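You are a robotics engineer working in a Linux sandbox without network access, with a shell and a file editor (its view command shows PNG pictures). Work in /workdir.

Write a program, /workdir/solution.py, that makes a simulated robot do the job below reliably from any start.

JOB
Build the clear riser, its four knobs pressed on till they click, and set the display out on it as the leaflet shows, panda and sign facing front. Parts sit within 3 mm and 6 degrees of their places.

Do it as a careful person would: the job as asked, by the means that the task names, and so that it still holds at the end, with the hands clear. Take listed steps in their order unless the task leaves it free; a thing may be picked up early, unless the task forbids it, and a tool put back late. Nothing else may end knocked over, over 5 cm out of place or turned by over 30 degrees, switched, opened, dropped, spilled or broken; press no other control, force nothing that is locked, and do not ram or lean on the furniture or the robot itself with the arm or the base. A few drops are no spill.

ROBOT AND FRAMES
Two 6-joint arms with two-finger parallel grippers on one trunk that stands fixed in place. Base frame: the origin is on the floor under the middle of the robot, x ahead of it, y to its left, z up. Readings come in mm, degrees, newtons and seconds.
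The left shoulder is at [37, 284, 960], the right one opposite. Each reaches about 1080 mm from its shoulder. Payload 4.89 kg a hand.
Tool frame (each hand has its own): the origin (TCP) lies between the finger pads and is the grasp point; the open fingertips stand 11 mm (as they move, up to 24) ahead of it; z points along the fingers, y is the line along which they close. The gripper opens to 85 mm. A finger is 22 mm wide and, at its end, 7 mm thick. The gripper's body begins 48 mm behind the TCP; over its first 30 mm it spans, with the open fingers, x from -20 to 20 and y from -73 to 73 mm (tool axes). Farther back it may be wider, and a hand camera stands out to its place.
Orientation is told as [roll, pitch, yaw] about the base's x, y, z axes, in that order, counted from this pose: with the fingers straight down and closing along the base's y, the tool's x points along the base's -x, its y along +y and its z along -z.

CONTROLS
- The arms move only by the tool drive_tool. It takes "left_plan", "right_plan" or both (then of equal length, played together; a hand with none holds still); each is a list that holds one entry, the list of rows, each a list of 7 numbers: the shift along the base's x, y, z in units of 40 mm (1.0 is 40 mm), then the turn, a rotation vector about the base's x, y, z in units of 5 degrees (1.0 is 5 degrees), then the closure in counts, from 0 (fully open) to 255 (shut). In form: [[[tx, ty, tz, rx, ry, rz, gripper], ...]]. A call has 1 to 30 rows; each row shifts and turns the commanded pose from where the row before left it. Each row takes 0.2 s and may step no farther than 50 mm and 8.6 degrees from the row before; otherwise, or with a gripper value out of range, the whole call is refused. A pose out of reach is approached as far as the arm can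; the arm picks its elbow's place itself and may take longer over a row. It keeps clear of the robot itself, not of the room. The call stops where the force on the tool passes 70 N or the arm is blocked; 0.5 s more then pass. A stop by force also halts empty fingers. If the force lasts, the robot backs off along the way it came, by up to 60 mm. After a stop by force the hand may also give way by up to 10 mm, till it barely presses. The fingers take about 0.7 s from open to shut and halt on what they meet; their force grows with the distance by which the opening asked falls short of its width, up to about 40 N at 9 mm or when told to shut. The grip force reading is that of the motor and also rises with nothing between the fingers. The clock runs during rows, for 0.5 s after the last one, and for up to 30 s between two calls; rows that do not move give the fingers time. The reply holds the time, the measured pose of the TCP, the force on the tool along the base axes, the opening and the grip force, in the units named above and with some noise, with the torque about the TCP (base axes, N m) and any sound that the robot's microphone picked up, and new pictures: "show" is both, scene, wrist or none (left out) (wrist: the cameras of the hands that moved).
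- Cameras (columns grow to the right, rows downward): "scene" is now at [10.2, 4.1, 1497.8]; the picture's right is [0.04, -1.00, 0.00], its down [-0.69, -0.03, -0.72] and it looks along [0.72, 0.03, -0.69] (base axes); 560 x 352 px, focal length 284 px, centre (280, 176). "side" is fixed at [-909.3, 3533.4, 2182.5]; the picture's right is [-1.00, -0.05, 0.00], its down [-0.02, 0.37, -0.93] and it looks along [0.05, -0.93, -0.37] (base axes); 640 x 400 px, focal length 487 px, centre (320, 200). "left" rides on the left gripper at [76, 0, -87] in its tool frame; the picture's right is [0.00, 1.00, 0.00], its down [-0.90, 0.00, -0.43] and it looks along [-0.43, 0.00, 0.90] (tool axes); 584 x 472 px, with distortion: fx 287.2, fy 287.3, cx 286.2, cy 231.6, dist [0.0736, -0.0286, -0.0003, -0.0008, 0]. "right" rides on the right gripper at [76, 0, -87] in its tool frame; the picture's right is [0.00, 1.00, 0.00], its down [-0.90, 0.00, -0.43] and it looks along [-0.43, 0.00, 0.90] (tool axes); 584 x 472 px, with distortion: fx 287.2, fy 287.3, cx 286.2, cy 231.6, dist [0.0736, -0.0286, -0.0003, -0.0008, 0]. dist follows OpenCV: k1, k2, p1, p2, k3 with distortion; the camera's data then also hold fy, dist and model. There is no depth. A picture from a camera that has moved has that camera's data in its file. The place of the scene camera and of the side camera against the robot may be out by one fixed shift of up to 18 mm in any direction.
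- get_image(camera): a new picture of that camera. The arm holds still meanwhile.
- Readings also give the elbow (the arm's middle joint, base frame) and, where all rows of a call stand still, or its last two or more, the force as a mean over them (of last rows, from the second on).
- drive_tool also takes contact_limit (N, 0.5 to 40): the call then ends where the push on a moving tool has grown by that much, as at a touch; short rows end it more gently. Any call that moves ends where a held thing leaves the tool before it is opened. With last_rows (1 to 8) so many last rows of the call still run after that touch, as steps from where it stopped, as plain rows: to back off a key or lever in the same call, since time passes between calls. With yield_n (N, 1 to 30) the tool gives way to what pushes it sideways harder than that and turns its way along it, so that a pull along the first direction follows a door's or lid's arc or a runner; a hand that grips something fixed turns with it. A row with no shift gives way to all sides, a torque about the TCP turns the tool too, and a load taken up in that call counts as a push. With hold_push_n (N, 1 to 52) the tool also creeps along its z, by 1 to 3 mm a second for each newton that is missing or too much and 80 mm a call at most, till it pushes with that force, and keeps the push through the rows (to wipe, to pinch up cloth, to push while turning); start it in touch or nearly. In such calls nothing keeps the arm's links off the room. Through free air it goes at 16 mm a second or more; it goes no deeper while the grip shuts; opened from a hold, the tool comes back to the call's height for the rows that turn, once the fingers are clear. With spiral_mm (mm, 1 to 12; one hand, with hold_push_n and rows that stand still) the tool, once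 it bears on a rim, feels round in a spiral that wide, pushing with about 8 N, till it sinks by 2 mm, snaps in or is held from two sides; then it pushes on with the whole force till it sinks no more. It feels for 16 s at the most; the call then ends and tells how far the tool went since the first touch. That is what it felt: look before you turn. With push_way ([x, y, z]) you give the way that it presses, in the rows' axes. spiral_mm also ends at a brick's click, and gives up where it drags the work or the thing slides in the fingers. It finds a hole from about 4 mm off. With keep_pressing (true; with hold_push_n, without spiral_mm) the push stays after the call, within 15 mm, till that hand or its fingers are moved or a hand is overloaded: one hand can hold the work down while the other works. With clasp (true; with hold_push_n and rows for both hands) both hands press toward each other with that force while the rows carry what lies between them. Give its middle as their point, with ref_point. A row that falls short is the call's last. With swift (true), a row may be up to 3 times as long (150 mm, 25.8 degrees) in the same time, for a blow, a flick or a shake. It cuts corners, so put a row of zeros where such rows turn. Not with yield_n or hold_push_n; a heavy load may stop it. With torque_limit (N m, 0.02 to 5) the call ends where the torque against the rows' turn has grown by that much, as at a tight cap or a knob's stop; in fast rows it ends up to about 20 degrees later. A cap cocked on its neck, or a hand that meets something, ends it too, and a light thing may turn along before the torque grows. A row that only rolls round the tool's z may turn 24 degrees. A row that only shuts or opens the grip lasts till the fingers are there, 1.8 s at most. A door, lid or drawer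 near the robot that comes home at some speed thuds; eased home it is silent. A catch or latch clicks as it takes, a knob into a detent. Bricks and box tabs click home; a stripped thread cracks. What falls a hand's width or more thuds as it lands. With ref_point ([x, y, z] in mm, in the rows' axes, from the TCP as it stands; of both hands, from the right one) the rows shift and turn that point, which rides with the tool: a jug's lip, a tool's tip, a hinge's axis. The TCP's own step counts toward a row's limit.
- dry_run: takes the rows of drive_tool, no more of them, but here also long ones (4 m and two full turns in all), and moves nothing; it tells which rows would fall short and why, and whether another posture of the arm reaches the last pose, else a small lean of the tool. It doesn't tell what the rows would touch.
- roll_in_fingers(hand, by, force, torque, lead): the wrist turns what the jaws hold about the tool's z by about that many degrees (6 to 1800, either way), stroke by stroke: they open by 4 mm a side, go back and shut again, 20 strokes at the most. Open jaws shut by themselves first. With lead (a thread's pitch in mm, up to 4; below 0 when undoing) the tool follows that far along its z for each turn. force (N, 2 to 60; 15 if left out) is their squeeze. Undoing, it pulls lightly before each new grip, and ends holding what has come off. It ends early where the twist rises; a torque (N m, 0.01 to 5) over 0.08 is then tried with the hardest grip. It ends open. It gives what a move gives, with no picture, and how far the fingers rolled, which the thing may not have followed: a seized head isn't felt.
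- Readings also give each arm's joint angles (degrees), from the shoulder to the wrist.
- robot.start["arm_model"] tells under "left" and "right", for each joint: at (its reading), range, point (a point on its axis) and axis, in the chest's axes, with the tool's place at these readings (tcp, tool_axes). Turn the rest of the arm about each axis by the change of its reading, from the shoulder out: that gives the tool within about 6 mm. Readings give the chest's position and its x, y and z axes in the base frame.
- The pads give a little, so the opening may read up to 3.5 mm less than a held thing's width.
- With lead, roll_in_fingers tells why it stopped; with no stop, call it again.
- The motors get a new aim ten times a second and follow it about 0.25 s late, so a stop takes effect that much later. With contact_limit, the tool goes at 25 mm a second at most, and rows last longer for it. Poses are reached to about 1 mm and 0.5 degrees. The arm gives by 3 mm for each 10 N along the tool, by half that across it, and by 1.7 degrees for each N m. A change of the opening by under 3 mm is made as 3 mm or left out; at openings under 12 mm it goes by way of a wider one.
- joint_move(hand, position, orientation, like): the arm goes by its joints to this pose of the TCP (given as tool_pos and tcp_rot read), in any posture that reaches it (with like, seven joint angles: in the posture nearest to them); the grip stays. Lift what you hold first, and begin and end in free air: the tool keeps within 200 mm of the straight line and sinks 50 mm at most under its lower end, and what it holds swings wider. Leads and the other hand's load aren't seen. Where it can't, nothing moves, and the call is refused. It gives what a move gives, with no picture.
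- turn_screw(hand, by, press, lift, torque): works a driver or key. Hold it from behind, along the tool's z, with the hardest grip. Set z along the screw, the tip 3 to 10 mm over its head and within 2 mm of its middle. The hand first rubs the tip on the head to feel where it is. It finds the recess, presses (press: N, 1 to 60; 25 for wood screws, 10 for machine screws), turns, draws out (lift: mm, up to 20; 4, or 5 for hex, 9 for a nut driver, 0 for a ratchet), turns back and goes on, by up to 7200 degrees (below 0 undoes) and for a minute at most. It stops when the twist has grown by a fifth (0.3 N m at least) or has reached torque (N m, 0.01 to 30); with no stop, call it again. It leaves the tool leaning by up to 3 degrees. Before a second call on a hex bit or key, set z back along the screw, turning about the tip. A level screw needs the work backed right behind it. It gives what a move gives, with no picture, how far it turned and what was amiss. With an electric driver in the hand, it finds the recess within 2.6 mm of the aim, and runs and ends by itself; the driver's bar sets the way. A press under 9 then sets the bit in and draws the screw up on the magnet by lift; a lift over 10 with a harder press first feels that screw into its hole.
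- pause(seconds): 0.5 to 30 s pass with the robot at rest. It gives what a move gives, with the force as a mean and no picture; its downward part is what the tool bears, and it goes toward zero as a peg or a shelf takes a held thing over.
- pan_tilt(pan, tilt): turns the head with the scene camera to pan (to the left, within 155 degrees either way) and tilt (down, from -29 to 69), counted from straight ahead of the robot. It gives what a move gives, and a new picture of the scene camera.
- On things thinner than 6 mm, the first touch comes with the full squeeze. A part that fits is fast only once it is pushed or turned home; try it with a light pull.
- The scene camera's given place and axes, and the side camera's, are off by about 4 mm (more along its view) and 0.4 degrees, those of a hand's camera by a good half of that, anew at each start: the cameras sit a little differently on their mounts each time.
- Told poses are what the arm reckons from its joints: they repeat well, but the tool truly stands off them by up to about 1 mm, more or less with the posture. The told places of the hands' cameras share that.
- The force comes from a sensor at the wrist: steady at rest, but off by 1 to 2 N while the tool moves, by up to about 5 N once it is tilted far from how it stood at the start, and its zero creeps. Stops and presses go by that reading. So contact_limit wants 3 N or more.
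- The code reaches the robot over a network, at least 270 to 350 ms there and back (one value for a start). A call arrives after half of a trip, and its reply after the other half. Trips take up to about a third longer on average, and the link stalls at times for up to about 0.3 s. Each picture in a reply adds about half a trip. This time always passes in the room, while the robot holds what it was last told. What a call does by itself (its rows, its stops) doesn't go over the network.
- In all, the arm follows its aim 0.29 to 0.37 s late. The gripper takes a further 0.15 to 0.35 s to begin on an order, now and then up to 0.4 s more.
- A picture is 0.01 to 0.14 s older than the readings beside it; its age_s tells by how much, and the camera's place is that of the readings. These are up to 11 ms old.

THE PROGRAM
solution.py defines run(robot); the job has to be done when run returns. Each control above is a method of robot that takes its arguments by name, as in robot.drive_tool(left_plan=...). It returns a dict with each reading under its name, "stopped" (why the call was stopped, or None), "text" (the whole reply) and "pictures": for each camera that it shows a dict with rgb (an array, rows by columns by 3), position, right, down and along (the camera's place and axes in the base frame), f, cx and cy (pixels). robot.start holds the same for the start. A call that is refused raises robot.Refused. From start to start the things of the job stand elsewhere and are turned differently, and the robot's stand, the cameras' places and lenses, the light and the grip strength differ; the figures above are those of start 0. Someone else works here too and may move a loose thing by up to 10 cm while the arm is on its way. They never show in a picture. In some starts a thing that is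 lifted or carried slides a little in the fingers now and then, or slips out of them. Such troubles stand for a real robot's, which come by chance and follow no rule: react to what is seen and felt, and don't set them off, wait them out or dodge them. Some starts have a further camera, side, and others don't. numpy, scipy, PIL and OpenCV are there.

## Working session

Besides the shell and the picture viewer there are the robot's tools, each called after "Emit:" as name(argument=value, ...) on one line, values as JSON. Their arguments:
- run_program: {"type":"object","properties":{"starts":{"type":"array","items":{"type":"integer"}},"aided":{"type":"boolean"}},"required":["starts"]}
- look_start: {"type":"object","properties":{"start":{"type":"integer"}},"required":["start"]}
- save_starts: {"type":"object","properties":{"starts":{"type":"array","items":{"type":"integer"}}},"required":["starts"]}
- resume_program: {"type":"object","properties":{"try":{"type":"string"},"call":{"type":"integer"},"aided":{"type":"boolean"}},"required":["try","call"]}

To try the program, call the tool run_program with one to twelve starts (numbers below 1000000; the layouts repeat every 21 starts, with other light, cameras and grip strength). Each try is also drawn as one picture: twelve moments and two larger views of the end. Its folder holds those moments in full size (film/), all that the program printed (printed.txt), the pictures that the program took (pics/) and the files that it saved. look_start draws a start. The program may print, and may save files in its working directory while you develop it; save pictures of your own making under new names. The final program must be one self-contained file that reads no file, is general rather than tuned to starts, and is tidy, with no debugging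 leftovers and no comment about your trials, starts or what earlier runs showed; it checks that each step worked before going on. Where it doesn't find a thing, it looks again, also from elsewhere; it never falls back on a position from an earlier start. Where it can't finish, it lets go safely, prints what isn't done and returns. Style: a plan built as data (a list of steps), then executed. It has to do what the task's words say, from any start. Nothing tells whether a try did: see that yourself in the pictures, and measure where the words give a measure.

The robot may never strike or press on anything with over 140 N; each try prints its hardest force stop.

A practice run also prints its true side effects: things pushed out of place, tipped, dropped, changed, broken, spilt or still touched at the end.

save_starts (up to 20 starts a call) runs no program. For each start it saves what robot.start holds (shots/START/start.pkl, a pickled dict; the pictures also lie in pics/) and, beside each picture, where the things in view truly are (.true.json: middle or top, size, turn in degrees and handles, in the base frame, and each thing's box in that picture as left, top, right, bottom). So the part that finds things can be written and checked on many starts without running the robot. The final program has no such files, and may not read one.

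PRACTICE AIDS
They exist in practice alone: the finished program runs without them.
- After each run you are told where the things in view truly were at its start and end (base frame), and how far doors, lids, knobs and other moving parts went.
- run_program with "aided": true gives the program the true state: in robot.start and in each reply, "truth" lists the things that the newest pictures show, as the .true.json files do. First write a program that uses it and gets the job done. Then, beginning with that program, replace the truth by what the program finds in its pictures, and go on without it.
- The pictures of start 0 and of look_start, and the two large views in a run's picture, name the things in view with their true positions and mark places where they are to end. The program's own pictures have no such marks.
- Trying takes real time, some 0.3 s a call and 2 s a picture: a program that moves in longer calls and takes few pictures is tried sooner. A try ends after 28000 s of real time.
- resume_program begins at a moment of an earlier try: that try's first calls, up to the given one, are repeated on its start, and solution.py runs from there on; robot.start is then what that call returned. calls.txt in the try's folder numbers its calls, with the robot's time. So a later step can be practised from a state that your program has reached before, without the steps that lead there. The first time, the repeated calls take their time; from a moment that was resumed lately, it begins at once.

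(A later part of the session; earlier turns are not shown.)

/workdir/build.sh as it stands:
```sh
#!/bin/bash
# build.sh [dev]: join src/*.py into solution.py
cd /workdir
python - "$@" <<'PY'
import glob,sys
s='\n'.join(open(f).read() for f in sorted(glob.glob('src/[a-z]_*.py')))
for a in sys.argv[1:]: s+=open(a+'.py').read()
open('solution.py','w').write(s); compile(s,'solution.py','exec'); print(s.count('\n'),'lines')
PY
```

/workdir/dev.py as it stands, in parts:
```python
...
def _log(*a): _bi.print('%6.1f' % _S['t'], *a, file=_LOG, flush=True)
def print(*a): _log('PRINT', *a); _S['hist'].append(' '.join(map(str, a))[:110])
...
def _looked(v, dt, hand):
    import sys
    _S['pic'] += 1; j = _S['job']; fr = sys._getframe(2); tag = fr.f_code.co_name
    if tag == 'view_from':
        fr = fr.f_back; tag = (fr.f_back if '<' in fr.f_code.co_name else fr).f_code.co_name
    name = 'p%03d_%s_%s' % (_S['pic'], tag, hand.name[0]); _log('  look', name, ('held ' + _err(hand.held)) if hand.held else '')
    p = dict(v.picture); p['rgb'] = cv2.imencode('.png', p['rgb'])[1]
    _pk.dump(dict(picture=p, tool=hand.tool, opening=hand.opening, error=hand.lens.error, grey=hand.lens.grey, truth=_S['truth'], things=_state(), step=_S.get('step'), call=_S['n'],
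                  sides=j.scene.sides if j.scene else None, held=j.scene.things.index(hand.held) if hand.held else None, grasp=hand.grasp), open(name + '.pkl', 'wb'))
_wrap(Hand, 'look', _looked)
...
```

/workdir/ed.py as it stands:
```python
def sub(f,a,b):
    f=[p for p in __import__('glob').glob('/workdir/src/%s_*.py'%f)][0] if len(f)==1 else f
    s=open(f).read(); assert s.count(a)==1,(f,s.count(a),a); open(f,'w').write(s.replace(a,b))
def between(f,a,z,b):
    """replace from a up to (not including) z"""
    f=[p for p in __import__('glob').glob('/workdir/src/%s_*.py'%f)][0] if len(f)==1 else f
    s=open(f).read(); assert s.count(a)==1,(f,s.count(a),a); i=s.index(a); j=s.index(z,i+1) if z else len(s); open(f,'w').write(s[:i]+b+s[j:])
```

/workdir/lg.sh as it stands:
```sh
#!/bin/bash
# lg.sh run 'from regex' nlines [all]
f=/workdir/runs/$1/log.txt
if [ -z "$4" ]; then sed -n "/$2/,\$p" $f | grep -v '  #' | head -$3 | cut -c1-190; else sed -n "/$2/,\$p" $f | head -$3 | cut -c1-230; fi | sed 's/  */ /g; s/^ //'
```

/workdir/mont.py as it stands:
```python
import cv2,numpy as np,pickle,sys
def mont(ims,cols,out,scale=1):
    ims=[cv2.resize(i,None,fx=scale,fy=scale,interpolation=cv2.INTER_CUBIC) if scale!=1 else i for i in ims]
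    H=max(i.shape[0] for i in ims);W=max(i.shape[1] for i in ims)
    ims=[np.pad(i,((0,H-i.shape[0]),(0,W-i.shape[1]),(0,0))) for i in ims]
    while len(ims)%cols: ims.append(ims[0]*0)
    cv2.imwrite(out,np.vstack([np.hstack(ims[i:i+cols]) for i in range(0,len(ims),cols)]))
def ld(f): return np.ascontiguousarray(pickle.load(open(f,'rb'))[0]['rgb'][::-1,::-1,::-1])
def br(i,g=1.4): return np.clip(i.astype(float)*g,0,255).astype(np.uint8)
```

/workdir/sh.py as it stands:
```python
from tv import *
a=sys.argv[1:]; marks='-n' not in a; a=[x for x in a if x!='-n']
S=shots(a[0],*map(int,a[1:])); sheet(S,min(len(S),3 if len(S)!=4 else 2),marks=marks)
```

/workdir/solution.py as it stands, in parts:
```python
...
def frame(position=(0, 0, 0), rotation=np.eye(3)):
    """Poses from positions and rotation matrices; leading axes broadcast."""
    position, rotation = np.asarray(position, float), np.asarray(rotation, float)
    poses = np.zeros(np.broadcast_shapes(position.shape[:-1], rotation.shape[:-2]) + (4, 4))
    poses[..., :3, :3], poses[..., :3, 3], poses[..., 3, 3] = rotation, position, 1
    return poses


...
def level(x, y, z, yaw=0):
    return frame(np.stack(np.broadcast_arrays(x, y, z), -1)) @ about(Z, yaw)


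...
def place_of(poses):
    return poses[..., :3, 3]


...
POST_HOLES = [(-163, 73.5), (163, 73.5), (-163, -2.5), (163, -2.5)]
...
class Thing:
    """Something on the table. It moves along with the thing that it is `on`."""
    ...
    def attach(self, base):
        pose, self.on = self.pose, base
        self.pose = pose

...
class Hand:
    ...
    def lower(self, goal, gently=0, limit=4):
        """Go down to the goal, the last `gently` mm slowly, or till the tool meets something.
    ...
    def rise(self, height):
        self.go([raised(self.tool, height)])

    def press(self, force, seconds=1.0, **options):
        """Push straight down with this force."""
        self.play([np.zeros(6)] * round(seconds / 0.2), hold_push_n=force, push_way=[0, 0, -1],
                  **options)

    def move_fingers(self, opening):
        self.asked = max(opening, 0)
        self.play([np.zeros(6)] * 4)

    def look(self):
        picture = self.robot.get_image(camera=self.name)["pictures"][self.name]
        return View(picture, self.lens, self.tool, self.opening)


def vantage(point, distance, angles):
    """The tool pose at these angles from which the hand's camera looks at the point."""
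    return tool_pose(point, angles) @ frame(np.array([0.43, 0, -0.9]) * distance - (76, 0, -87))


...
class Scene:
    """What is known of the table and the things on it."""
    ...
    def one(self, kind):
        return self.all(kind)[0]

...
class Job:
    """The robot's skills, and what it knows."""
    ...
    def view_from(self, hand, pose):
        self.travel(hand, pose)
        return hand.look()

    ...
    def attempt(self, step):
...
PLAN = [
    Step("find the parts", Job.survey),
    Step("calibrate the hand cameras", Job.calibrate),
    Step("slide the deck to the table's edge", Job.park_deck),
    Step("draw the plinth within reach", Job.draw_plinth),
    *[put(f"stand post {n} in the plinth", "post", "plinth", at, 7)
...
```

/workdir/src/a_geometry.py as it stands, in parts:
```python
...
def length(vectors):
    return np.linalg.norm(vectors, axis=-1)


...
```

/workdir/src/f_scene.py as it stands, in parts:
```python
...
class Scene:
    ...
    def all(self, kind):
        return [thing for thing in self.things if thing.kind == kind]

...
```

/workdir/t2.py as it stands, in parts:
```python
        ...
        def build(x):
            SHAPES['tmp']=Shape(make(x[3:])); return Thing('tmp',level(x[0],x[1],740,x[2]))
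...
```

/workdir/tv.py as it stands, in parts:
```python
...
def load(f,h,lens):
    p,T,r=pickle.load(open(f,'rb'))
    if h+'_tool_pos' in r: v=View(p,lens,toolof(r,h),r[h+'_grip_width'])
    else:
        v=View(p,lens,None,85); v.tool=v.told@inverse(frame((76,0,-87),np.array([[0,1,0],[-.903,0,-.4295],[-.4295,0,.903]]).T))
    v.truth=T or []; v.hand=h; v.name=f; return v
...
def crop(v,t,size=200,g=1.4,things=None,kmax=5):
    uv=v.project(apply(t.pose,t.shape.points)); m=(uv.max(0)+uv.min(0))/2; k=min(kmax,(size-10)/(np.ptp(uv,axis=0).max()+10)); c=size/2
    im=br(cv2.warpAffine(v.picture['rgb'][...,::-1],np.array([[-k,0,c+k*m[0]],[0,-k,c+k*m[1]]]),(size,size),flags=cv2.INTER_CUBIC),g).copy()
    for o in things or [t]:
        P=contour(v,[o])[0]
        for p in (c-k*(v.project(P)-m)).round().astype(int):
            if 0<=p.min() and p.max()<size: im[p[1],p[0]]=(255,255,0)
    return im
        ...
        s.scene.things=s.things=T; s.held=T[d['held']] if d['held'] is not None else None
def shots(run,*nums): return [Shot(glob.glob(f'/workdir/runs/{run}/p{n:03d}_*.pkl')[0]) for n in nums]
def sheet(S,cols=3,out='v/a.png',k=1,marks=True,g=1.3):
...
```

Emit:
run_program(starts=[0,1,4], aided=true)

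```text
start 0: the program ran to its end; ended at 1012 s after 315 calls; force stops 0; side effects: rd knob0 is still touched; rd deck is still touched; picture: runs/011_start0/film.png
truly, at the start (base frame, mm): riser plinth middle [903.0, 40.0, 756.0], turned -91.0 degrees; riser post middle [956.0, 454.0, 801.0], turned -89.0 degrees; riser post middle [956.0, 406.0, 801.0], turned -89.0 degrees; riser post middle [957.0, 358.0, 801.0], turned -89.0 degrees; riser post middle [958.0, 310.0, 801.0], turned -89.0 degrees; clear riser deck middle [688.0, 64.0, 755.0], turned 97.0 degrees; small cocoa tub middle [789.0, -239.0, 784.0], turned -104.0 degrees; small cocoa tub middle [968.0, -341.0, 784.0], turned 11.0 degrees; panda ornament middle [854.0, -469.0, 780.0], turned 110.0 degrees; oblong sweet dish middle [653.0, -201.0, 750.0], turned 82.0 degrees; foil truffle middle [660.0, -376.0, 750.0], turned 139.0 degrees; foil truffle middle [856.0, -224.0, 750.0], turned 96.0 degrees; foil truffle middle [882.0, -393.0, 750.0], turned -79.0 degrees; roast sample tin middle [784.0, 308.0, 771.0], turned -175.0 degrees; roast sample tin middle [787.0, 554.0, 771.0], turned 82.0 degrees; roast sample tin middle [705.0, 303.0, 771.0], turned 136.0 degrees
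truly, at the end (base frame, mm): riser plinth middle [795.0, 51.0, 756.0], turned -90.0 degrees; riser post middle [792.0, -112.0, 804.0], turned -118.0 degrees; riser post middle [792.0, 215.0, 804.0], turned -105.0 degrees; riser post middle [869.0, -111.0, 804.0], turned -159.0 degrees; riser post middle [869.0, 215.0, 803.0], turned -66.0 degrees; clear riser deck middle [831.0, 51.0, 860.0], turned -90.0 degrees; small cocoa tub middle [789.0, -239.0, 784.0], turned -104.0 degrees; small cocoa tub middle [968.0, -341.0, 784.0], turned 11.0 degrees; panda ornament middle [854.0, -469.0, 780.0], turned 110.0 degrees; oblong sweet dish middle [653.0, -201.0, 750.0], turned 82.0 degrees; foil truffle middle [660.0, -376.0, 750.0], turned 139.0 degrees; foil truffle middle [856.0, -224.0, 750.0], turned 96.0 degrees; foil truffle middle [882.0, -393.0, 750.0], turned -79.0 degrees; roast sample tin middle [736.0, 177.0, 777.0], turned 170.0 degrees; roast sample tin middle [735.0, 106.0, 777.0], turned 52.0 degrees; roast sample tin middle [736.0, 35.0, 777.0], turned 91.0 degrees
14 setbacks; ['Stopped: too many attempts. Not done: press on knob 1; press on knob 2; press on knob 3; press on knob 4; set ']

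start 1: the program ran to its end; ended at 1014 s after 367 calls; force stops 0; side effects: rd knob0 is still touched; rd deck is still touched; picture: runs/011_start1/film.png
truly, at the start (base frame, mm): riser plinth middle [876.0, 27.0, 756.0], turned -90.0 degrees; riser post middle [939.0, 475.0, 801.0], turned -90.0 degrees; riser post middle [939.0, 427.0, 801.0], turned -90.0 degrees; riser post middle [938.0, 379.0, 801.0], turned -90.0 degrees; riser post middle [938.0, 331.0, 801.0], turned -90.0 degrees; clear riser deck middle [689.0, 26.0, 755.0], turned -93.0 degrees; small cocoa tub middle [920.0, -256.0, 784.0], turned -78.0 degrees; small cocoa tub middle [816.0, -359.0, 784.0], turned 62.0 degrees; panda ornament middle [674.0, -206.0, 780.0], turned -101.0 degrees; oblong sweet dish middle [816.0, -251.0, 750.0], turned -90.0 degrees; foil truffle middle [627.0, -301.0, 750.0], turned -73.0 degrees; foil truffle middle [983.0, -298.0, 750.0], turned -39.0 degrees; foil truffle middle [723.0, -460.0, 750.0], turned -142.0 degrees; roast sample tin middle [747.0, 532.0, 771.0], turned -28.0 degrees; roast sample tin middle [765.0, 286.0, 771.0], turned 31.0 degrees; roast sample tin middle [848.0, 566.0, 771.0], turned 125.0 degrees
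truly, at the end (base frame, mm): riser plinth middle [803.0, 41.0, 756.0], turned -89.0 degrees; riser post middle [803.0, -125.0, 804.0], turned -133.0 degrees; riser post middle [800.0, 203.0, 804.0], turned -105.0 degrees; riser post middle [880.0, -124.0, 804.0], turned -162.0 degrees; riser post middle [875.0, 207.0, 804.0], turned -104.0 degrees; clear riser deck middle [838.0, 35.0, 868.0], turned -88.0 degrees; small cocoa tub middle [920.0, -256.0, 784.0], turned -78.0 degrees; small cocoa tub middle [816.0, -359.0, 784.0], turned 62.0 degrees; panda ornament middle [674.0, -206.0, 780.0], turned -101.0 degrees; oblong sweet dish middle [816.0, -251.0, 750.0], turned -90.0 degrees; foil truffle middle [627.0, -301.0, 750.0], turned -73.0 degrees; foil truffle middle [723.0, -460.0, 750.0], turned -142.0 degrees; roast sample tin middle [743.0, 166.0, 777.0], turned -56.0 degrees; roast sample tin middle [743.0, 94.0, 777.0], turned 3.0 degrees; roast sample tin middle [744.0, 23.0, 777.0], turned 81.0 degrees; cocoa sign middle [745.0, -69.0, 790.0], turned -89.0 degrees
14 setbacks; ['Stopped: too many attempts. Not done: press on knob 1; press on knob 2; press on knob 3; press on knob 4; set ']

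start 4: the program ran to its end; ended at 1084 s after 338 calls; force stops 0; side effects: rd knob3 is still touched; rd deck is still touched; picture: runs/011_start4/film.png
truly, at the start (base frame, mm): riser plinth middle [884.0, 151.0, 756.0], turned -85.0 degrees; riser post middle [947.0, 544.0, 801.0], turned -88.0 degrees; riser post middle [949.0, 496.0, 801.0], turned -88.0 degrees; riser post middle [950.0, 448.0, 801.0], turned -88.0 degrees; riser post middle [952.0, 400.0, 801.0], turned -88.0 degrees; clear riser deck middle [683.0, 71.0, 755.0], turned -92.0 degrees; small cocoa tub middle [972.0, -314.0, 784.0], turned 75.0 degrees; small cocoa tub middle [801.0, -259.0, 784.0], turned 12.0 degrees; panda ornament middle [717.0, -374.0, 780.0], turned -178.0 degrees; oblong sweet dish middle [852.0, -119.0, 750.0], turned 84.0 degrees; foil truffle middle [715.0, -293.0, 750.0], turned -11.0 degrees; foil truffle middle [730.0, -238.0, 750.0], turned -97.0 degrees; roast sample tin middle [952.0, 662.0, 771.0], turned 32.0 degrees; roast sample tin middle [730.0, 471.0, 771.0], turned 39.0 degrees; roast sample tin middle [800.0, 601.0, 771.0], turned -165.0 degrees; cocoa sign middle [661.0, -201.0, 776.0], turned -115.0 degrees
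truly, at the end (base frame, mm): riser plinth middle [804.0, 108.0, 756.0], turned -89.0 degrees; riser post middle [804.0, -55.0, 804.0], turned -137.0 degrees; riser post middle [799.0, 271.0, 804.0], turned -88.0 degrees; riser post middle [880.0, -54.0, 804.0], turned -114.0 degrees; riser post middle [876.0, 272.0, 803.0], turned -71.0 degrees; clear riser deck middle [841.0, 109.0, 860.0], turned -89.0 degrees; small cocoa tub middle [972.0, -314.0, 784.0], turned 75.0 degrees; small cocoa tub middle [801.0, -259.0, 784.0], turned 12.0 degrees; panda ornament middle [717.0, -374.0, 780.0], turned -178.0 degrees; oblong sweet dish middle [852.0, -119.0, 750.0], turned 84.0 degrees; foil truffle middle [1003.0, -121.0, 750.0], turned 87.0 degrees; foil truffle middle [715.0, -293.0, 750.0], turned -11.0 degrees; foil truffle middle [730.0, -238.0, 750.0], turned -97.0 degrees; roast sample tin middle [742.0, 230.0, 777.0], turned 7.0 degrees; roast sample tin middle [745.0, 161.0, 777.0], turned 11.0 degrees; roast sample tin middle [746.0, 91.0, 777.0], turned 151.0 degrees
14 setbacks; ['Stopped: too many attempts. Not done: press on knob 1; press on knob 2; press on knob 3; press on knob 4; set ']
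```

```bash
cd /workdir && ./lg.sh 011_start0 'STEP lay the deck' 48 all; grep -h PRINT runs/011_*/log.txt | cut -c8- | sort | uniq -c
```

```text
464.4 STEP lay the deck on the posts call 181
464.4 plan deck [630.2 65.6 740. ] -> [829.4 51.6 845. ] L c2.4 w4 o19 | lean 10 roll -64 spare 277 | lean 10 roll 103 spare 26 0.3s
468.7 #182 l 10 d [ 26. 125.1 57. ] g 124 -> [760.0, 162.5, 912.3] F [0.6, 0.4, -0.1] w 44.5 0.0 
468.7 look p047_measure_l 
472.1 #184 l 9 d [ 0.7 -221. -0.4] g 124 -> [760.2, -59.2, 911.2] F [0.6, 0.4, -0.8] w 44.5 0.0 
472.1 look p048_measure_l 
472.1 confirm plinth True n 877 share 0.58 like 0.70 [877, 382] [794.5 51.5 740. ] -89.9 err [-0.6 0.5 0. ] yaw 0.1 tilt 0.0/0 0.5s
478.1 #186 l 16 d [-185.5 123.4 -90.3] g 198 -> [574.3, 64.1, 821.0] F [0.5, 0.6, -1.7] w 19.2 0.0 
478.1 look p049_take_l 
478.1 confirm deck True n 249 share 1.00 like 0.91 [249, 249] [630.4 66.2 740. ] 90.3 err [-0.6 1.2 0. ] yaw 0.3 tilt 0.0/0 0.1s
480.2 #188 l 2 d [0.6 0.7 0. ] g 198 -> [575.3, 65.0, 821.0] F [-0.4, 0.0, -1.1] w 19.2 0.1 
483.4 #189 l 11 d [ -0.4 -0.2 -49.6] g 198 {'contact_limit': 6} -> [575.1, 64.9, 771.0] F [-0.6, 0.6, -1.2] w 19.2 0.0 
485.9 #190 l 4 d [0. 0. 0.] g 255 -> [575.0, 65.0, 771.1] F [-0.8, 0.6, -1.2] w 3.9 36.3 
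493.3 #191 l 30 d [310.5 -12.4 135.8] g 255 -> [885.6, 51.6, 907.2] F [1.0, -0.1, -3.5] w 3.9 36.5 
494.7 #192 l 2 d [0. 0. 0.] g 255 -> [885.4, 51.7, 907.1] F [1.1, 0.1, -3.5] w 3.9 36.7 
494.7 look p050_set_down_l held err [ 0. -0.3 0.6] yaw -0.0 tilt 0.5/1
494.7 refine deck n 227 share 0.92 change [-0.3 0.5 -0.1] [-0.1 -0.2 0.1] err [-0.3 0.3 0.5] yaw 0.1 tilt 0.7/1
496.8 #194 l 2 d [0.5 0.2 0. ] g 255 -> [885.2, 51.9, 906.9] F [0.4, 0.5, -3.1] w 3.9 36.8 
501.8 #195 l 19 d [ 0.7 -0. -32.8] g 255 {'contact_limit': 4} -> [885.9, 52.0, 876.2] F [0.5, -0.5, -1.9] w 3.9 36.7 stopped in row 19: TOUCH
504.0 #196 l 4 d [0. 0. 0.] g 221 -> [886.0, 51.9, 876.2] F [1.0, 0.0, 0.1] w 10.9 0.1 
506.1 #197 l 5 d [ 0. 0. 50.1] g 221 -> [886.0, 51.8, 926.0] F [0.5, 0.8, -0.2] w 10.9 0.0 
506.1 look p051_check_l 
506.1 confirm plinth True n 421 share 0.53 like 0.07 [421, 417] [794.5 51.5 740. ] -89.8 err [-0.6 0.5 0. ] yaw 0.2 tilt 0.0/0 0.3s
506.1 confirm deck True n 174 share 0.85 like 0.00 [174, 174] [830. 51.7 845. ] -89.9 err [-0. -0.3 -0. ] yaw 0.1 tilt 0.0/0 0.1s
506.1 STEP press on knob 1 call 198
506.1 plan knob [839.9 281.3 740. ] -> [867.4 214.7 849. ] L c1.2 w20 o35 | lean 5 roll -76 spare 144 | lean 5 roll -56 spare 94 0.5s
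514.5 #199 l 28 d [-46.2 230. -28.3] g 150 -> [840.4, 282.4, 898.1] F [0.3, 0.3, -0.9] w 34.8 0.1 
514.5 look p052_take_l 
514.5 confirm knob True n 34 share 1.00 like 0.78 [33, 34] [839.1 281.5 740. ] 0.0 no truth 0.1s
516.4 #201 l 2 d [-1.5 -0.4 0. ] g 150 -> [838.6, 282.4, 897.9] F [0.6, 0.3, 0.1] w 34.8 0.1 
523.1 #202 l 28 d [ 0.3 -0.4 -131.2] g 150 {'contact_limit': 6} -> [838.4, 281.8, 765.9] F [0.8, 0.7, -0.4] w 34.8 0.2 
525.5 #203 l 4 d [0. 0. 0.] g 231 -> [838.4, 281.8, 765.9] F [0.9, 0.6, 0.0] w 19.5 40.1 
528.6 #204 l 10 d [ 28.8 -66.7 151. ] g 231 -> [867.5, 215.3, 916.5] F [0.5, 0.8, -1.2] w 19.5 40.2 
528.6 look p053_set_down_l held no truth
528.6 confirm plinth True n 501 share 0.54 like 0.25 [501, 305] [794.8 51.8 740. ] -89.7 err [-0.3 0.8 0. ] yaw 0.3 tilt 0.0/0 0.3s
531.0 #206 l 2 d [-0.3 0.3 0. ] g 231 -> [867.3, 216.3, 916.5] F [1.3, 0.5, -1.4] w 19.5 39.4 
535.8 #207 l 20 d [ -0.1 -0.7 -43.6] g 231 {'contact_limit': 4} -> [867.3, 215.6, 877.4] F [-0.2, 0.6, 0.6] w 19.5 39.5 stopped in row 20: TOUCH
553.4 #208 l 5 d [0. 0. 0.] g 231 {'hold_push_n': 12, 'spiral_mm': 4} -> [867.6, 216.0, 877.3] F [0.4, -0.3, 7.8] w 19.5 39.7 the left tool went since the first touch: [0.1, 0.7, 0.0]
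556.5 #209 l 10 d [0. 0. 0.] g 231 {'hold_push_n': 25} -> [868.4, 216.1, 874.9] F [-2.1, -0.1, 23.7] w 19.5 39.7 
559.5 #210 l 10 d [0. 0. 0.] g 231 {'hold_push_n': 38} -> [868.5, 215.8, 874.7] F [-2.9, 0.9, 37.5] w 19.5 40.0 
562.6 #211 l 10 d [0. 0. 0.] g 231 {'hold_push_n': 50} -> [868.8, 215.9, 874.7] F [-4.8, -0.3, 49.5] w 19.5 40.0 
562.6 PRINT press on knob 1: the knob does not click; trying again
564.7 #212 l 5 d [-1.6 -0.3 42.2] g 231 -> [865.7, 215.8, 887.5] F [0.5, 0.4, -1.6] w 19.5 39.8 
564.7 look p054_set_down_l held no truth
564.7 confirm plinth True n 404 share 0.49 like 0.33 [404, 224] [795.5 52.1 740. ] -89.6 err [0.4 1.1 0. ] yaw 0.4 tilt 0.0/0 0.3s
566.9 #214 l 2 d [1.8 0.2 0. ] g 231 -> [867.3, 216.0, 887.5] F [0.1, 0.1, -1.2] w 19.5 39.5 
570.1 #215 l 11 d [ 0.2 0. -14.6] g 231 {'contact_limit': 4} -> [867.5, 216.2, 875.1] F [0.1, -0.2, 2.2] w 19.5 39.8 
587.6 #216 l 5 d [0. 0. 0.] g 231 {'hold_push_n': 12, 'spiral_mm': 4} -> [867.9, 216.6, 874.9] F [0.3, -0.7, 7.8] w 19.5 39.9 the left tool went since the first touch: [0.3, 0.7, 0.0]
      3 PRINT Stopped: too many attempts. Not done: press on knob 1; press on knob 2; press on knob 3; press on knob 4; set the green tub on its mark; set the red tub on its mark; set the dish on its mark; set the panda on its mark; lay truffle 1 in the dish; lay truffle 2 in the dish; lay truffle 3 in the dish; move the hands clear
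     35 PRINT press on knob 1: the knob does not click; trying again
      4 PRINT press on knob 1: the knob is not to be seen; trying again
      3 PRINT press on knob 1: the knob slipped out of the fingers; trying again
```

```bash
cd /workdir && ./lg.sh 011_start1 'STEP lay the deck' 36 all | tail -24
```

```text
456.1 #178 l 4 d [0. 0. 0.] g 255 -> [673.4, 26.4, 772.2] F [0.2, -0.4, 0.4] w 4.1 37.3 
460.6 #179 l 16 d [221. 16.3 134.9] g 255 -> [894.5, 42.7, 906.4] F [0.2, 0.3, -3.2] w 4.1 37.4 
460.6 look p050_set_down_l held err [ 0. -0.7 0.2] yaw 0.2 tilt 0.1/0
460.6 refine deck n 199 share 0.78 change [0.3 0.2 1.1] [ 0.1 -0.5 0.1] err [ 0.2 -0.6 1.3] yaw 0.3 tilt 0.5/0
462.3 #181 l 2 d [-0.1 -0.2 0. ] g 255 -> [894.6, 42.3, 906.7] F [-0.2, -0.3, -2.4] w 4.1 36.5 
467.1 #182 l 19 d [ -0.2 0.2 -33.1] g 255 {'contact_limit': 4} -> [894.9, 42.5, 877.0] F [-0.3, -0.1, -0.8] w 4.1 36.5 stopped in row 19: TOUCH
469.0 #183 l 4 d [0. 0. 0.] g 220 -> [893.7, 42.4, 877.1] F [0.8, -0.5, 0.1] w 12.0 0.0 
470.9 #184 l 5 d [-3.1 0.7 50.5] g 220 -> [890.5, 44.3, 927.0] F [-0.1, -0.5, -0.1] w 12.0 0.0 
470.9 look p051_check_l 
470.9 confirm plinth True n 429 share 0.51 like -0.03 [429, 142] [802.8 39.5 740. ] -89.0 err [-0.3 -1.5 0. ] yaw 0.0 tilt 0.0/0 0.3s
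470.9 confirm deck True n 164 share 0.61 like 0.00 [164, 50] [838.3 40. 845. ] -89.0 err [-0.7 -1. 0. ] yaw -0.0 tilt 0.0/0 0.1s
470.9 STEP press on knob 1 call 185
470.9 plan knob [920.7 271.3 740. ] -> [873.4 203.7 849. ] L c0.7 w20 o35 | lean 5 roll 1 spare 30 | lean 5 roll -8 spare 46 0.4s
476.9 #186 l 16 d [ 30.8 227. -29.1] g 150 -> [921.9, 271.4, 898.0] F [0.0, 0.3, -0.5] w 34.8 0.1 
476.9 look p052_take_l 
476.9 confirm knob True n 28 share 0.88 like 0.81 [28, 28] [921.2 270.8 740. ] 0.0 no truth 0.1s
478.7 #188 l 2 d [-0.2 -0.6 0. ] g 150 -> [921.7, 271.0, 898.1] F [0.5, 0.3, 0.5] w 34.8 0.1 
485.2 #189 l 28 d [ 0. -0.2 -131.4] g 150 {'contact_limit': 6} -> [921.7, 270.6, 765.9] F [0.1, 0.1, 0.4] w 34.8 0.0 
487.5 #190 l 4 d [0. 0. 0.] g 231 -> [921.6, 270.6, 765.9] F [0.3, 0.2, 0.3] w 19.2 40.2 
489.3 #191 l 10 d [-47.8 -67. 151. ] g 231 -> [922.1, 270.4, 887.1] F [-0.3, 0.3, -0.4] w 7.9 0.0 stopped in row 5: the held thing left the tool; the commanded pose is now the measured one
489.3 PRINT press on knob 1: the knob slipped out of the fingers; trying again
492.6 #192 l 12 d [-54.4 64.3 56.4] g 231 -> [867.3, 334.3, 943.5] F [-0.2, -0.3, -0.5] w 7.9 0.2 
492.6 look p053_search_l 
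497.6 #194 l 18 d [ 0.4 -128.2 -0. ] g 231 -> [867.2, 206.9, 943.7] F [-0.7, 0.0, -0.5] w 7.9 0.1 
```

```bash
cd /workdir && sed -n 205,214p runs/011_start0/calls.txt | cut -c1-250; grep -il "click\|sound" runs/011_*/*.txt; grep -h -i "sound\|thud" runs/0*/log.txt runs/0*/printed.txt | cut -c1-260 | head; python sh.py 011_start0 53 54 55 56 -n
```

```text
205 529.1 s get_image
206 531.0 s drive_tool
207 535.8 s drive_tool
208 553.4 s drive_tool
209 556.5 s drive_tool
210 559.5 s drive_tool
211 562.6 s drive_tool
212 564.7 s drive_tool
213 565.0 s get_image
214 566.9 s drive_tool
runs/011_start0/log.txt
runs/011_start1/log.txt
runs/011_start4/log.txt
 270.8   #110 l 18 d [   0.2 -129.2   -0.5] g 1  -> [749.8, -25.7, 943.1] F [0.3, 0.4, -0.4] w 85.2 0.0 heard: thud
 286.8   #113 l 18 d [  -0.9 -128.2   -0.1] g 1  -> [742.4, -12.3, 943.2] F [0.1, 0.9, -0.2] w 84.8 0.1 heard: thud
 218.3   #87 l 18 d [  -0.3 -129.4    0.2] g 1  -> [749.7, -26.1, 943.1] F [-0.2, 0.1, -0.2] w 84.7 0.1 heard: thud
 453.3   #166 l 18 d [  -1.  -128.2   -0.5] g 1  -> [747.4, -24.8, 942.9] F [0.5, -0.5, -0.5] w 84.7 0.0 heard: thud
```

```bash
cd /workdir && cat > rs.py <<'E'
"""rs.py RUN PICTURE [extra.py]: dev build that restores the job's state of that picture; prints the call to resume at"""
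import sys,glob,pickle,base64,os,re
run,n=sys.argv[1],int(sys.argv[2]); fs=sorted(glob.glob(f'/workdir/runs/{run}/p*.pkl')); f=[x for x in fs if f'/p{n:03d}_' in x][0]
d=pickle.load(open(f,'rb')); lens={}
for g in fs:
    if int(os.path.basename(g)[1:4])>max(n,19) and len(lens)==2: break
    e=pickle.load(open(g,'rb')); lens[g[-5]]=(e['error'],e['grey'])
for g in fs[::-1]:
    e=pickle.load(open(g,'rb'))
    if 'lenses' in e: lens=e['lenses']; break
    if e['error'].any() and not lens[g[-5]][0].any(): lens[g[-5]]=(e['error'],e['grey'])
st={k:d.get(k) for k in ('things','sides','held','grasp','step','placed','goal','asked')}; st['lens']=lens; st['hand']=f[-5]
os.system('./build.sh dev')
open('solution.py','a').write('''
import base64 as _b64
_ST = _pk.loads(_b64.b64decode(%r))
def _restore(robot):
    robot.start = robot.pause(seconds=0.5); job = Job(robot); _S['job'] = job
    job.scene = Scene(np.eye(3)[:, :2]); job.scene.sides = _ST['sides']
    T = job.scene.things = [Thing(k, p, None, l) for k, p, o, r, l, pl in _ST['things']]
    for t, e in zip(T, _ST['things']): t.attach(T[e[2]] if e[2] is not None else None); t.rest = e[3]
    for h in job.hands.values():
        h.lens.error, h.lens.grey = _ST['lens'][h.name[0]]; h.asked = h.opening
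        if h.name[0] == _ST['hand'] and _ST['held'] is not None:
            h.held, h.grasp = T[_ST['held']], _ST['grasp']; h.asked = _ST['asked'] if _ST['asked'] is not None else max(h.opening - 12, 0)
    job.placed = {k: T[i] for k, i in (_ST['placed'] or {}).items()}
    if _ST['goal']: job.goal = (T[_ST['goal'][0]] if _ST['goal'][0] is not None else None, _ST['goal'][1])
    return job
def _extra(job, robot): pass
def _run(robot):
    job = _restore(robot)
    if _extra(job, robot): return
    for step in PLAN[[s.title for s in PLAN].index(_ST['step']):]:
        try: job.attempt(step)
        except Failure as f: print('Stopped', f); return
    print('done')
'''%base64.b64encode(pickle.dumps(st)).decode()+(open(sys.argv[3]).read() if len(sys.argv)>3 else ''))
print('resume at call',d['call'],d['step'])
E
python - <<'E'
from ed import *
sub('dev.py',"grasp=hand.grasp), open(","""grasp=hand.grasp, asked=hand.asked,
                  lenses={h.name[0]: (h.lens.error, h.lens.grey) for h in j.hands.values()}, placed={k: j.scene.things.index(t) for k, t in j.placed.items()},
                  goal=j.goal and (j.scene.things.index(j.goal[0]) if j.goal[0] else None, j.goal[1])), open(""")
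E
cat > x1.py <<'E'
def _extra(job, robot):
    h = job.hands[1]; goal = job.scene.one('plinth').pose @ level(*POST_HOLES[0], 109)
    seat = frame(place_of(goal @ h.grasp), h.tool[:3, :3])
    h.lower(seat, 20)
    for f in (8, 12, 16, 20, 25, 35, 45, 52):
        h.press(f, 2)
    h.press(2, 2)
    r = robot.pause(seconds=1); _log(r['text'])
    h.look()
    h.move_fingers(30); h.rise(20); h.rise(20); h.look()
    p = place_of(goal)
    for a in ((0, -30, 0), (0, -30, 60), (0, 0, 0)):
        job.view_from(h, vantage(p + 9 * Z, 130, a))
    return True
E
python rs.py 011_start0 53 x1.py
```

```text
1625 lines
resume at call 205 press on knob 1
```

Emit:
resume_program(try="011_start0", call=205, aided=true)

```text
start 0: the program ran to its end; ended at 569 s after 15 calls; force stops 0; side effects: rd deck is still touched; picture: runs/012_start0/film.png
truly, at the start (base frame, mm): riser plinth middle [903.0, 40.0, 756.0], turned -91.0 degrees; riser post middle [956.0, 454.0, 801.0], turned -89.0 degrees; riser post middle [956.0, 406.0, 801.0], turned -89.0 degrees; riser post middle [957.0, 358.0, 801.0], turned -89.0 degrees; riser post middle [958.0, 310.0, 801.0], turned -89.0 degrees; clear riser deck middle [688.0, 64.0, 755.0], turned 97.0 degrees; small cocoa tub middle [789.0, -239.0, 784.0], turned -104.0 degrees; small cocoa tub middle [968.0, -341.0, 784.0], turned 11.0 degrees; panda ornament middle [854.0, -469.0, 780.0], turned 110.0 degrees; oblong sweet dish middle [653.0, -201.0, 750.0], turned 82.0 degrees; foil truffle middle [660.0, -376.0, 750.0], turned 139.0 degrees; foil truffle middle [856.0, -224.0, 750.0], turned 96.0 degrees; foil truffle middle [882.0, -393.0, 750.0], turned -79.0 degrees; roast sample tin middle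 [784.0, 308.0, 771.0], turned -175.0 degrees; roast sample tin middle [787.0, 554.0, 771.0], turned 82.0 degrees; roast sample tin middle [705.0, 303.0, 771.0], turned 136.0 degrees
truly, at the end (base frame, mm): riser plinth middle [795.0, 51.0, 756.0], turned -90.0 degrees; riser post middle [792.0, -113.0, 804.0], turned -120.0 degrees; riser post middle [790.0, 213.0, 804.0], turned -117.0 degrees; riser post middle [868.0, -112.0, 804.0], turned -161.0 degrees; riser post middle [866.0, 213.0, 804.0], turned -89.0 degrees; clear riser deck middle [828.0, 49.0, 860.0], turned -89.0 degrees; small cocoa tub middle [789.0, -239.0, 784.0], turned -104.0 degrees; small cocoa tub middle [968.0, -341.0, 784.0], turned 11.0 degrees; panda ornament middle [854.0, -469.0, 780.0], turned 110.0 degrees; oblong sweet dish middle [653.0, -201.0, 750.0], turned 82.0 degrees; foil truffle middle [660.0, -376.0, 750.0], turned 139.0 degrees; foil truffle middle [856.0, -224.0, 750.0], turned 96.0 degrees; foil truffle middle [882.0, -393.0, 750.0], turned -79.0 degrees; roast sample tin middle [735.0, 176.0, 777.0], turned 170.0 degrees; roast sample tin middle [735.0, 106.0, 777.0], turned 52.0 degrees; roast sample tin middle [735.0, 35.0, 777.0], turned 91.0 degrees
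Traceback (most recent call last):
  File "solution.py", line 1622, in run
    try: _run(_Spy(robot))
         ~~~~^^^^^^^^^^^^^
  File "solution.py", line 1644, in _run
    if _extra(job, robot): return
       ~~~~~~^^^^^^^^^^^^
  File "solution.py", line 1658, in _extra
    h.move_fingers(30); h.rise(20); h.rise(20); h.look()
    ~~~~~~~~~~~~~~^^^^
  File "solution.py", line 1049, in move_fingers
    self.play([np.zeros(6)] * 4)
    ~~~~~~~~~^^^^^^^^^^^^^^^^^^^
  File "solution.py", line 1008, in play
    raise Setback(f"the {thing.kind} slipped out of the fingers")
<run_path>.Setback: the knob slipped out of the fingers

-1 setbacks; []
```

```bash
cd /workdir && cut -c1-200 runs/012_start0/log.txt | head -36; python sh.py 012_start0 1 -n
```

```text
 532.1   #2 l 2 d [ 0.2 -0.6  0. ] g 232  -> [867.7, 215.4, 916.5] F [0.4, 0.8, -1.3] w 19.5 39.5 
 537.0   #3 l 20 d [  0.2  -0.6 -43.6] g 232 {'contact_limit': 4} -> [867.3, 214.6, 877.7] F [0.4, 0.4, 0.0] w 19.5 39.7 stopped in row 20: TOUCH
 540.0   #4 l 10 d [0. 0. 0.] g 232 {'hold_push_n': 8} -> [867.8, 214.8, 877.3] F [-0.4, 0.8, 8.2] w 19.5 40.1 
 543.0   #5 l 10 d [0. 0. 0.] g 232 {'hold_push_n': 12} -> [867.6, 214.9, 877.2] F [-0.1, 0.8, 10.8] w 19.5 40.1 
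 546.0   #6 l 10 d [0. 0. 0.] g 232 {'hold_push_n': 16} -> [868.0, 214.9, 877.1] F [-0.5, 0.8, 15.3] w 19.5 40.1 
 549.0   #7 l 10 d [0. 0. 0.] g 232 {'hold_push_n': 20} -> [868.9, 214.5, 875.1] F [-1.3, 1.2, 18.9] w 19.5 39.8 
 551.9   #8 l 10 d [0. 0. 0.] g 232 {'hold_push_n': 25} -> [868.9, 214.4, 875.0] F [-1.5, 1.3, 25.8] w 19.5 40.6 
 554.9   #9 l 10 d [0. 0. 0.] g 232 {'hold_push_n': 35} -> [868.8, 214.4, 874.9] F [-2.3, 1.5, 34.4] w 19.5 39.6 
 557.9   #10 l 10 d [0. 0. 0.] g 232 {'hold_push_n': 45} -> [868.9, 214.5, 874.8] F [-3.3, 1.9, 44.8] w 19.5 39.5 
 560.9   #11 l 10 d [0. 0. 0.] g 232 {'hold_push_n': 52} -> [869.1, 214.5, 874.8] F [-4.1, 1.9, 51.9] w 19.5 40.4 
 564.0   #12 l 10 d [0. 0. 0.] g 232 {'hold_push_n': 2} -> [867.9, 214.5, 875.0] F [0.2, 0.7, 2.0] w 19.5 39.7 
 565.9 t: 565.9
left_tool_pos: [867.9, 214.5, 875.0]
left_tcp_rot: [0.1, -5.3, -59.7]
left_contact_force: [0.2, 0.5, 2.0]
left_mean force: [0.24, 0.64, 2.02]
left_wrist_torque: [-0.1, 0.03, 0.01]
left_grip_width: 19.5
left_grasp_force: 40.2
left_joint angles: [3.7, 51.4, 0.0, 55.7, 110.1, 85.7, -55.9]
left_elbow: [391.0, 391.1, 1225.0]
right_tool_pos: [539.0, -519.4, 1060.0]
right_tcp_rot: [0.0, -0.1, 0.1]
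right_contact_force: [0.0, 1.5, -0.3]
right_mean force: [-0.11, 1.61, -0.08]
right_wrist_torque: [-0.23, 0.0, 0.0]
right_grip_width: 10.9
right_grasp_force: 0.1
right_joint angles: [-27.7, -1.8, 0.0, 104.0, 102.3, 89.9, -27.7]
right_elbow: [51.9, -408.0, 1384.9]
chest position: [0.0, -0.1, 960.2]
chest axes: [[1.0, 0.0, 0.0001], [0.0, 1.0, 0.0], [-0.0001, 0.0, 1.0]]
head pan, tilt: [2.4, 43.6]
 565.9   look p001__extra_l held no truth
 568.6   #15 l 4 d [0. 0. 0.] g 165  -> [868.1, 214.8, 874.6] F [1.5, 1.3, 1.6] w 30.4 0.0 
 568.6 Traceback (most recent call last):
```

```bash
cd /workdir && for r in 0 1 4; do echo start $r; grep -A14 "slipped out" runs/011_start$r/log.txt | grep -v "  #" | cut -c1-150 | head -12; grep -B1 "slipped out" runs/011_start$r/log.txt | grep '#' | cut -c1-170; done; python sh.py 011_start1 52 53 54 -n
```

```text
start 0
start 1
 489.3 PRINT press on knob 1: the knob slipped out of the fingers; trying again
 492.6   look p053_search_l 
 497.6   look p054_search_l 
 497.6   discover knob True on its side like 0.66 [913.3 264.8 750. ] 109.6 no truth 0.4s
 497.6   plan knob [913.3 264.8 750. ] -> [873.4 203.7 849. ] L c14.4 w20 o35 | lean 35 roll -78 spare 129 | lean 55 roll 75 spare 113 0.3s
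 504.6   look p055_take_l 
 504.6   confirm knob True n 33 share 0.58 like 0.70 [33, 31] [911.9 267.1 750. ] 102.5 no truth 0.1s
--
 547.2 PRINT press on knob 1: the knob slipped out of the fingers; trying again
 553.6   look p057_search_l 
 558.6   look p058_search_l 
 558.6   discover knob False on its side like 0.00 [874.4 208.3 830.9] -89.4 no truth 0.3s
 489.3   #191 l 10 d [-47.8 -67.  151. ] g 231  -> [922.1, 270.4, 887.1] F [-0.3, 0.3, -0.4] w 7.9 0.0 stopped in row 5: the held thing left the tool; the commanded pose 
 547.2   #208 l 10 d [0. 0. 0.] g 231 {'hold_push_n': 38} -> [874.0, 227.9, 854.8] F [0.1, -1.3, -0.5] w 7.9 0.1 stopped in row 8: the held thing left the tool; the comma
start 4
 608.1 PRINT press on knob 1: the knob slipped out of the fingers; trying again
 611.2   look p053_search_l 
 616.5   look p054_search_l 
 616.5   discover knob True on its side like 0.81 [688.7 445.3 750. ] -165.6 no truth 0.4s
 616.5   plan knob [893.5 441.3 740. ] -> [876.2 269.9 849. ] L c0.5 w20 o35 | lean 0 roll -11 spare 92 | lean 0 roll -13 spare 81 0.4s
 622.8   look p055_take_l 
 622.8   confirm knob True n 47 share 0.92 like 0.86 [43, 47] [891.7 441.9 740. ] 0.0 no truth 0.1s
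 633.5   look p056_set_down_l held no truth
 608.1   #225 l 12 d [  79.  -150.4  151. ] g 231  -> [846.6, 324.5, 900.6] F [0.4, 0.1, 0.6] w 8.0 0.0 stopped in row 8: the held thing left the tool; the commanded pose
```

View /workdir/v/a.png

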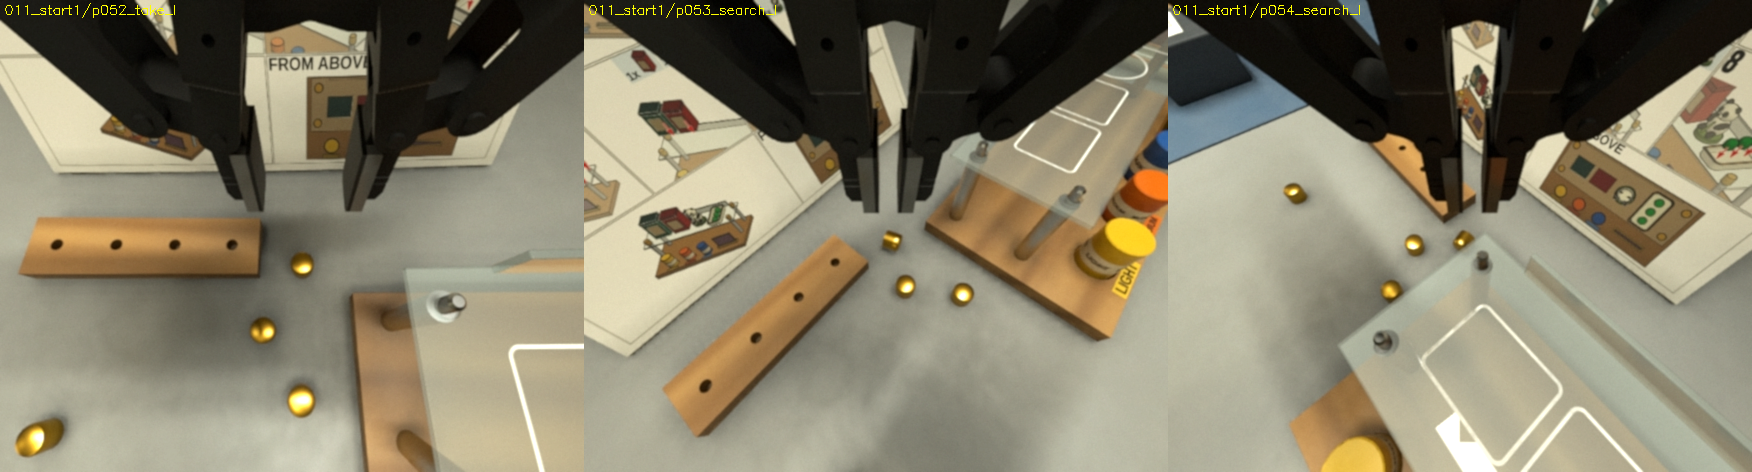

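```bash
cd /workdir && for r in 1 4; do echo start $r; grep -E "held err|held no|STEP|slipped" runs/011_start$r/log.txt | sed 's/  */ /g' | sed -n '5,40p' | cut -c1-90 | awk '/STEP/{s=$0;sub(/.*STEP /,"",s);sub(/ call.*/,"",s);next}{sub(/.*held /,"");print s": "$0}' | uniq | head -16; done; ./lg.sh 011_start4 'STEP stand post 4' 22 all | cut -c1-200
```

```text
start 1
stand post 1 in the plinth: err [ 0.8 -0.7 -0.1] yaw 0.0 tilt 0.4/0
stand post 2 in the plinth: err [-1. 1. 0.9] yaw 0.0 tilt 0.1/0
stand post 3 in the plinth: err [-1.4 -0.8 0. ] yaw -0.0 tilt 0.1/0
stand post 4 in the plinth: err [-0.7 0.3 0.2] yaw 0.0 tilt 0.1/0
stand the sign in its slot: err [-0.3 -1.3 -0.1] yaw -0.3 tilt 0.3/0
set the yellow tin in its socket: err [-0.9 -1.1 0.1] yaw -0.0 tilt 0.1/0
set the orange tin in its socket: err [-1.3 0.3 -0.1] yaw -0.0 tilt 0.2/0
set the blue tin in its socket: err [-1.1 0.6 -0.8] yaw -0.0 tilt 0.3/1
lay the deck on the posts: err [ 0. -0.7 0.2] yaw 0.2 tilt 0.1/0
press on knob 1:  489.3 PRINT press on knob 1: the knob slipped out of the fingers; trying again
press on knob 1: no truth
press on knob 1:  547.2 PRINT press on knob 1: the knob slipped out of the fingers; trying again
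press on knob 1: no truth
start 4
stand post 1 in the plinth: err [-0.1 -0.6 0.2] yaw -0.0 tilt 0.1/0
stand post 2 in the plinth: err [ 0.3 0.4 -0.1] yaw 0.0 tilt 0.1/0
stand post 3 in the plinth: err [-0.5 -0.5 27.1] yaw -0.0 tilt 0.4/3
stand post 4 in the plinth: err [-0.2 -0.6 -0.4] yaw 0.0 tilt 0.3/1
stand the sign in its slot: no truth
set the yellow tin in its socket: err [-0.6 1. 17.9] yaw -0.0 tilt 0.1/4
set the orange tin in its socket: err [-0.1 -0.3 0.5] yaw 0.0 tilt 0.2/0
set the blue tin in its socket: err [ 0.4 -0.1 -1. ] yaw 0.0 tilt 0.2/0
lay the deck on the posts: err [-0.6 0.2 4.2] yaw -0.1 tilt 0.2/1
press on knob 1:  608.1 PRINT press on knob 1: the knob slipped out of the fingers; trying again
press on knob 1: no truth
301.7 STEP stand post 4 in the plinth call 117
301.7 plan post [948.4 541.8 745. ] -> [804.3 -50.6 747. ] L c0.4 w15 o30 | lean 0 roll 15 spare 24 | lean 0 roll 9 spare 40 0.5s
307.2 #118 l 14 d [151.1 264.2 -1.9] g 165 -> [948.6, 542.0, 907.4] F [-0.3, -0.1, 0.0] w 29.6 0.0 
307.2 look p032_take_l 
307.2 confirm rack True n 182 share 0.73 like 0.95 [179, 182] [950.7 469.9 740. ] 92.0 no truth 0.1s
309.2 #120 l 2 d [-0.4 -0.2 0. ] g 165 -> [948.7, 541.7, 907.5] F [-0.5, 0.0, 0.4] w 29.6 0.0 
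314.2 #121 l 20 d [ -0.5 0.1 -92. ] g 165 {'contact_limit': 6} -> [948.5, 541.9, 817.1] F [-0.1, 0.8, 1.0] w 29.6 0.2 
316.7 #122 l 4 d [0. 0. 0.] g 246 -> [948.5, 542.0, 816.5] F [-0.4, 0.4, 0.1] w 14.8 28.5 
323.8 #123 l 30 d [-143.8 -592.7 53. ] g 246 -> [805.0, -51.0, 869.3] F [0.7, 0.3, 0.3] w 14.8 28.7 
325.1 #124 l 1 d [0. 0. 0.] g 246 -> [805.1, -50.7, 869.5] F [0.5, 0.3, 0.3] w 14.8 29.5 
325.1 look p033_set_down_l held err [-0.2 -0.6 -0.4] yaw 0.0 tilt 0.3/1
325.1 confirm plinth True n 192 share 0.70 like 0.63 [192, 55] [805.2 112.3 740. ] -89.0 err [ 0.1 -0.7 0. ] yaw 0.0 tilt 0.0/0 0.2s
327.1 #126 l 2 d [ 0.8 -0.1 0. ] g 246 -> [806.5, -51.7, 869.0] F [0.6, 0.4, -0.5] w 14.8 29.3 
331.1 #127 l 22 d [ -0.6 0.9 -52.5] g 246 {'contact_limit': 4} -> [805.6, -50.5, 831.1] F [0.1, 0.2, 0.8] w 14.8 28.8 stopped in row 16: TOUCH
332.6 #128 l 2 d [ 0. 0. 17.] g 246 -> [805.8, -50.8, 847.7] F [0.5, 0.1, -0.8] w 14.8 29.1 
334.1 #129 l 2 d [1.6 5.8 0. ] g 246 -> [807.2, -44.6, 847.9] F [0.1, -0.3, -0.5] w 14.8 28.7 
337.9 #130 l 14 d [ 0.2 -0.4 -18.4] g 246 {'contact_limit': 4} -> [807.3, -45.3, 831.1] F [-0.4, 0.1, 2.9] w 14.8 29.2 
339.4 #131 l 2 d [0. 0. 4.] g 246 -> [807.3, -45.2, 833.4] F [0.4, -0.5, -0.6] w 14.8 28.9 
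340.8 #132 l 2 d [-1.4 -5.6 0. ] g 246 -> [805.9, -50.8, 833.4] F [0.4, 1.0, 0.0] w 14.8 29.2 
343.0 #133 l 13 d [ 0. -0. -16.9] g 246 {'contact_limit': 4} -> [805.3, -50.6, 829.9] F [-0.4, 0.0, -0.2] w 14.8 28.6 stopped in row 7: TOUCH
361.4 #134 l 5 d [0. 0. 0.] g 246 {'hold_push_n': 10, 'spiral_mm': 5} -> [800.0, -52.1, 817.8] F [3.2, -11.4, 8.7] w 14.8 28.9 the left tool went since the first touch: [-5.8, -1.6, -0.3]
364.5 #135 l 4 d [0. 0. 0.] g 188 -> [800.0, -52.2, 817.9] F [-0.1, 0.2, 0.0] w 22.8 0.0 
```

```bash
cd /workdir && ./lg.sh 011_start1 'look p055' 16 all | cut -c1-220; python - <<'E'
from tv import *
S=shots('011_start1',53,54,55,56)
ims=[]
for s in S:
    k=min(s.scene.all('knob'),key=lambda t:length(t.centre-(915,265,750)) if not s.held else (t is not s.held))
    if s is S[0] or s is S[1]: k=Thing('knob',[t for t in S[2].scene.all('knob') if t.rest!='upright'][0].pose)
    ims.append(crop(s.view,k,300,kmax=6))
mont(ims,4,'v/a.png')
E
```

```text
504.6 look p055_take_l 
504.6 confirm knob True n 33 share 0.58 like 0.70 [33, 31] [911.9 267.1 750. ] 102.5 no truth 0.1s
506.5 #198 l 2 d [1. 3.5 0. ] g 150 -> [906.0, 290.8, 811.9] F [0.3, -1.7, 0.1] w 34.8 0.0 
509.3 #199 l 10 d [ 0.6 0.2 -42. ] g 150 {'contact_limit': 6} -> [907.1, 291.0, 768.9] F [0.3, -1.2, 0.8] w 34.8 0.0 
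511.6 #200 l 4 d [0. 0. 0.] g 231 -> [907.2, 291.0, 769.1] F [0.6, -1.4, 1.0] w 18.0 35.3 
518.6 #201 l 30 d [-34.1 -68.2 147.4] g 231 -> [873.3, 223.9, 916.1] F [1.4, -1.7, 0.1] w 18.0 35.3 
519.9 #202 l 2 d [0. 0. 0.] g 231 -> [873.4, 223.8, 916.0] F [1.4, -1.4, 0.2] w 18.0 35.1 
519.9 look p056_set_down_l held no truth
519.9 confirm plinth True n 623 share 0.59 like 0.14 [623, 239] [802.3 37.8 740. ] -89.1 err [-0.8 -3.2 0. ] yaw -0.1 tilt 0.0/0 0.3s
521.9 #204 l 2 d [-0.5 -2.8 0. ] g 231 -> [873.0, 220.8, 916.2] F [1.5, -1.5, 0.6] w 18.0 35.1 
524.5 #205 l 20 d [ -0.1 0.2 -44.9] g 231 {'contact_limit': 4} -> [873.0, 221.0, 891.9] F [0.9, -1.0, 1.5] w 18.0 35.2 stopped in row 9: TOUCH
542.0 #206 l 5 d [0. 0. 0.] g 231 {'hold_push_n': 12, 'spiral_mm': 4} -> [872.8, 221.4, 891.7] F [1.2, -1.7, 8.2] w 18.0 35.4 the left tool went since the first touch: [-0.5, 0.5, 0.0]
544.9 #207 l 10 d [0. 0. 0.] g 231 {'hold_push_n': 25} -> [873.5, 227.1, 871.7] F [3.0, 10.3, 10.7] w 17.5 34.3 
547.2 #208 l 10 d [0. 0. 0.] g 231 {'hold_push_n': 38} -> [874.0, 227.9, 854.8] F [0.1, -1.3, -0.5] w 7.9 0.1 stopped in row 8: the held thing left the tool; the commanded pose is now the measured one
547.2 PRINT press on knob 1: the knob slipped out of the fingers; trying again
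553.6 #209 l 27 d [-53.7 44.9 88.7] g 231 -> [821.3, 273.2, 943.6] F [-0.3, 0.4, -0.2] w 7.9 0.0 
```

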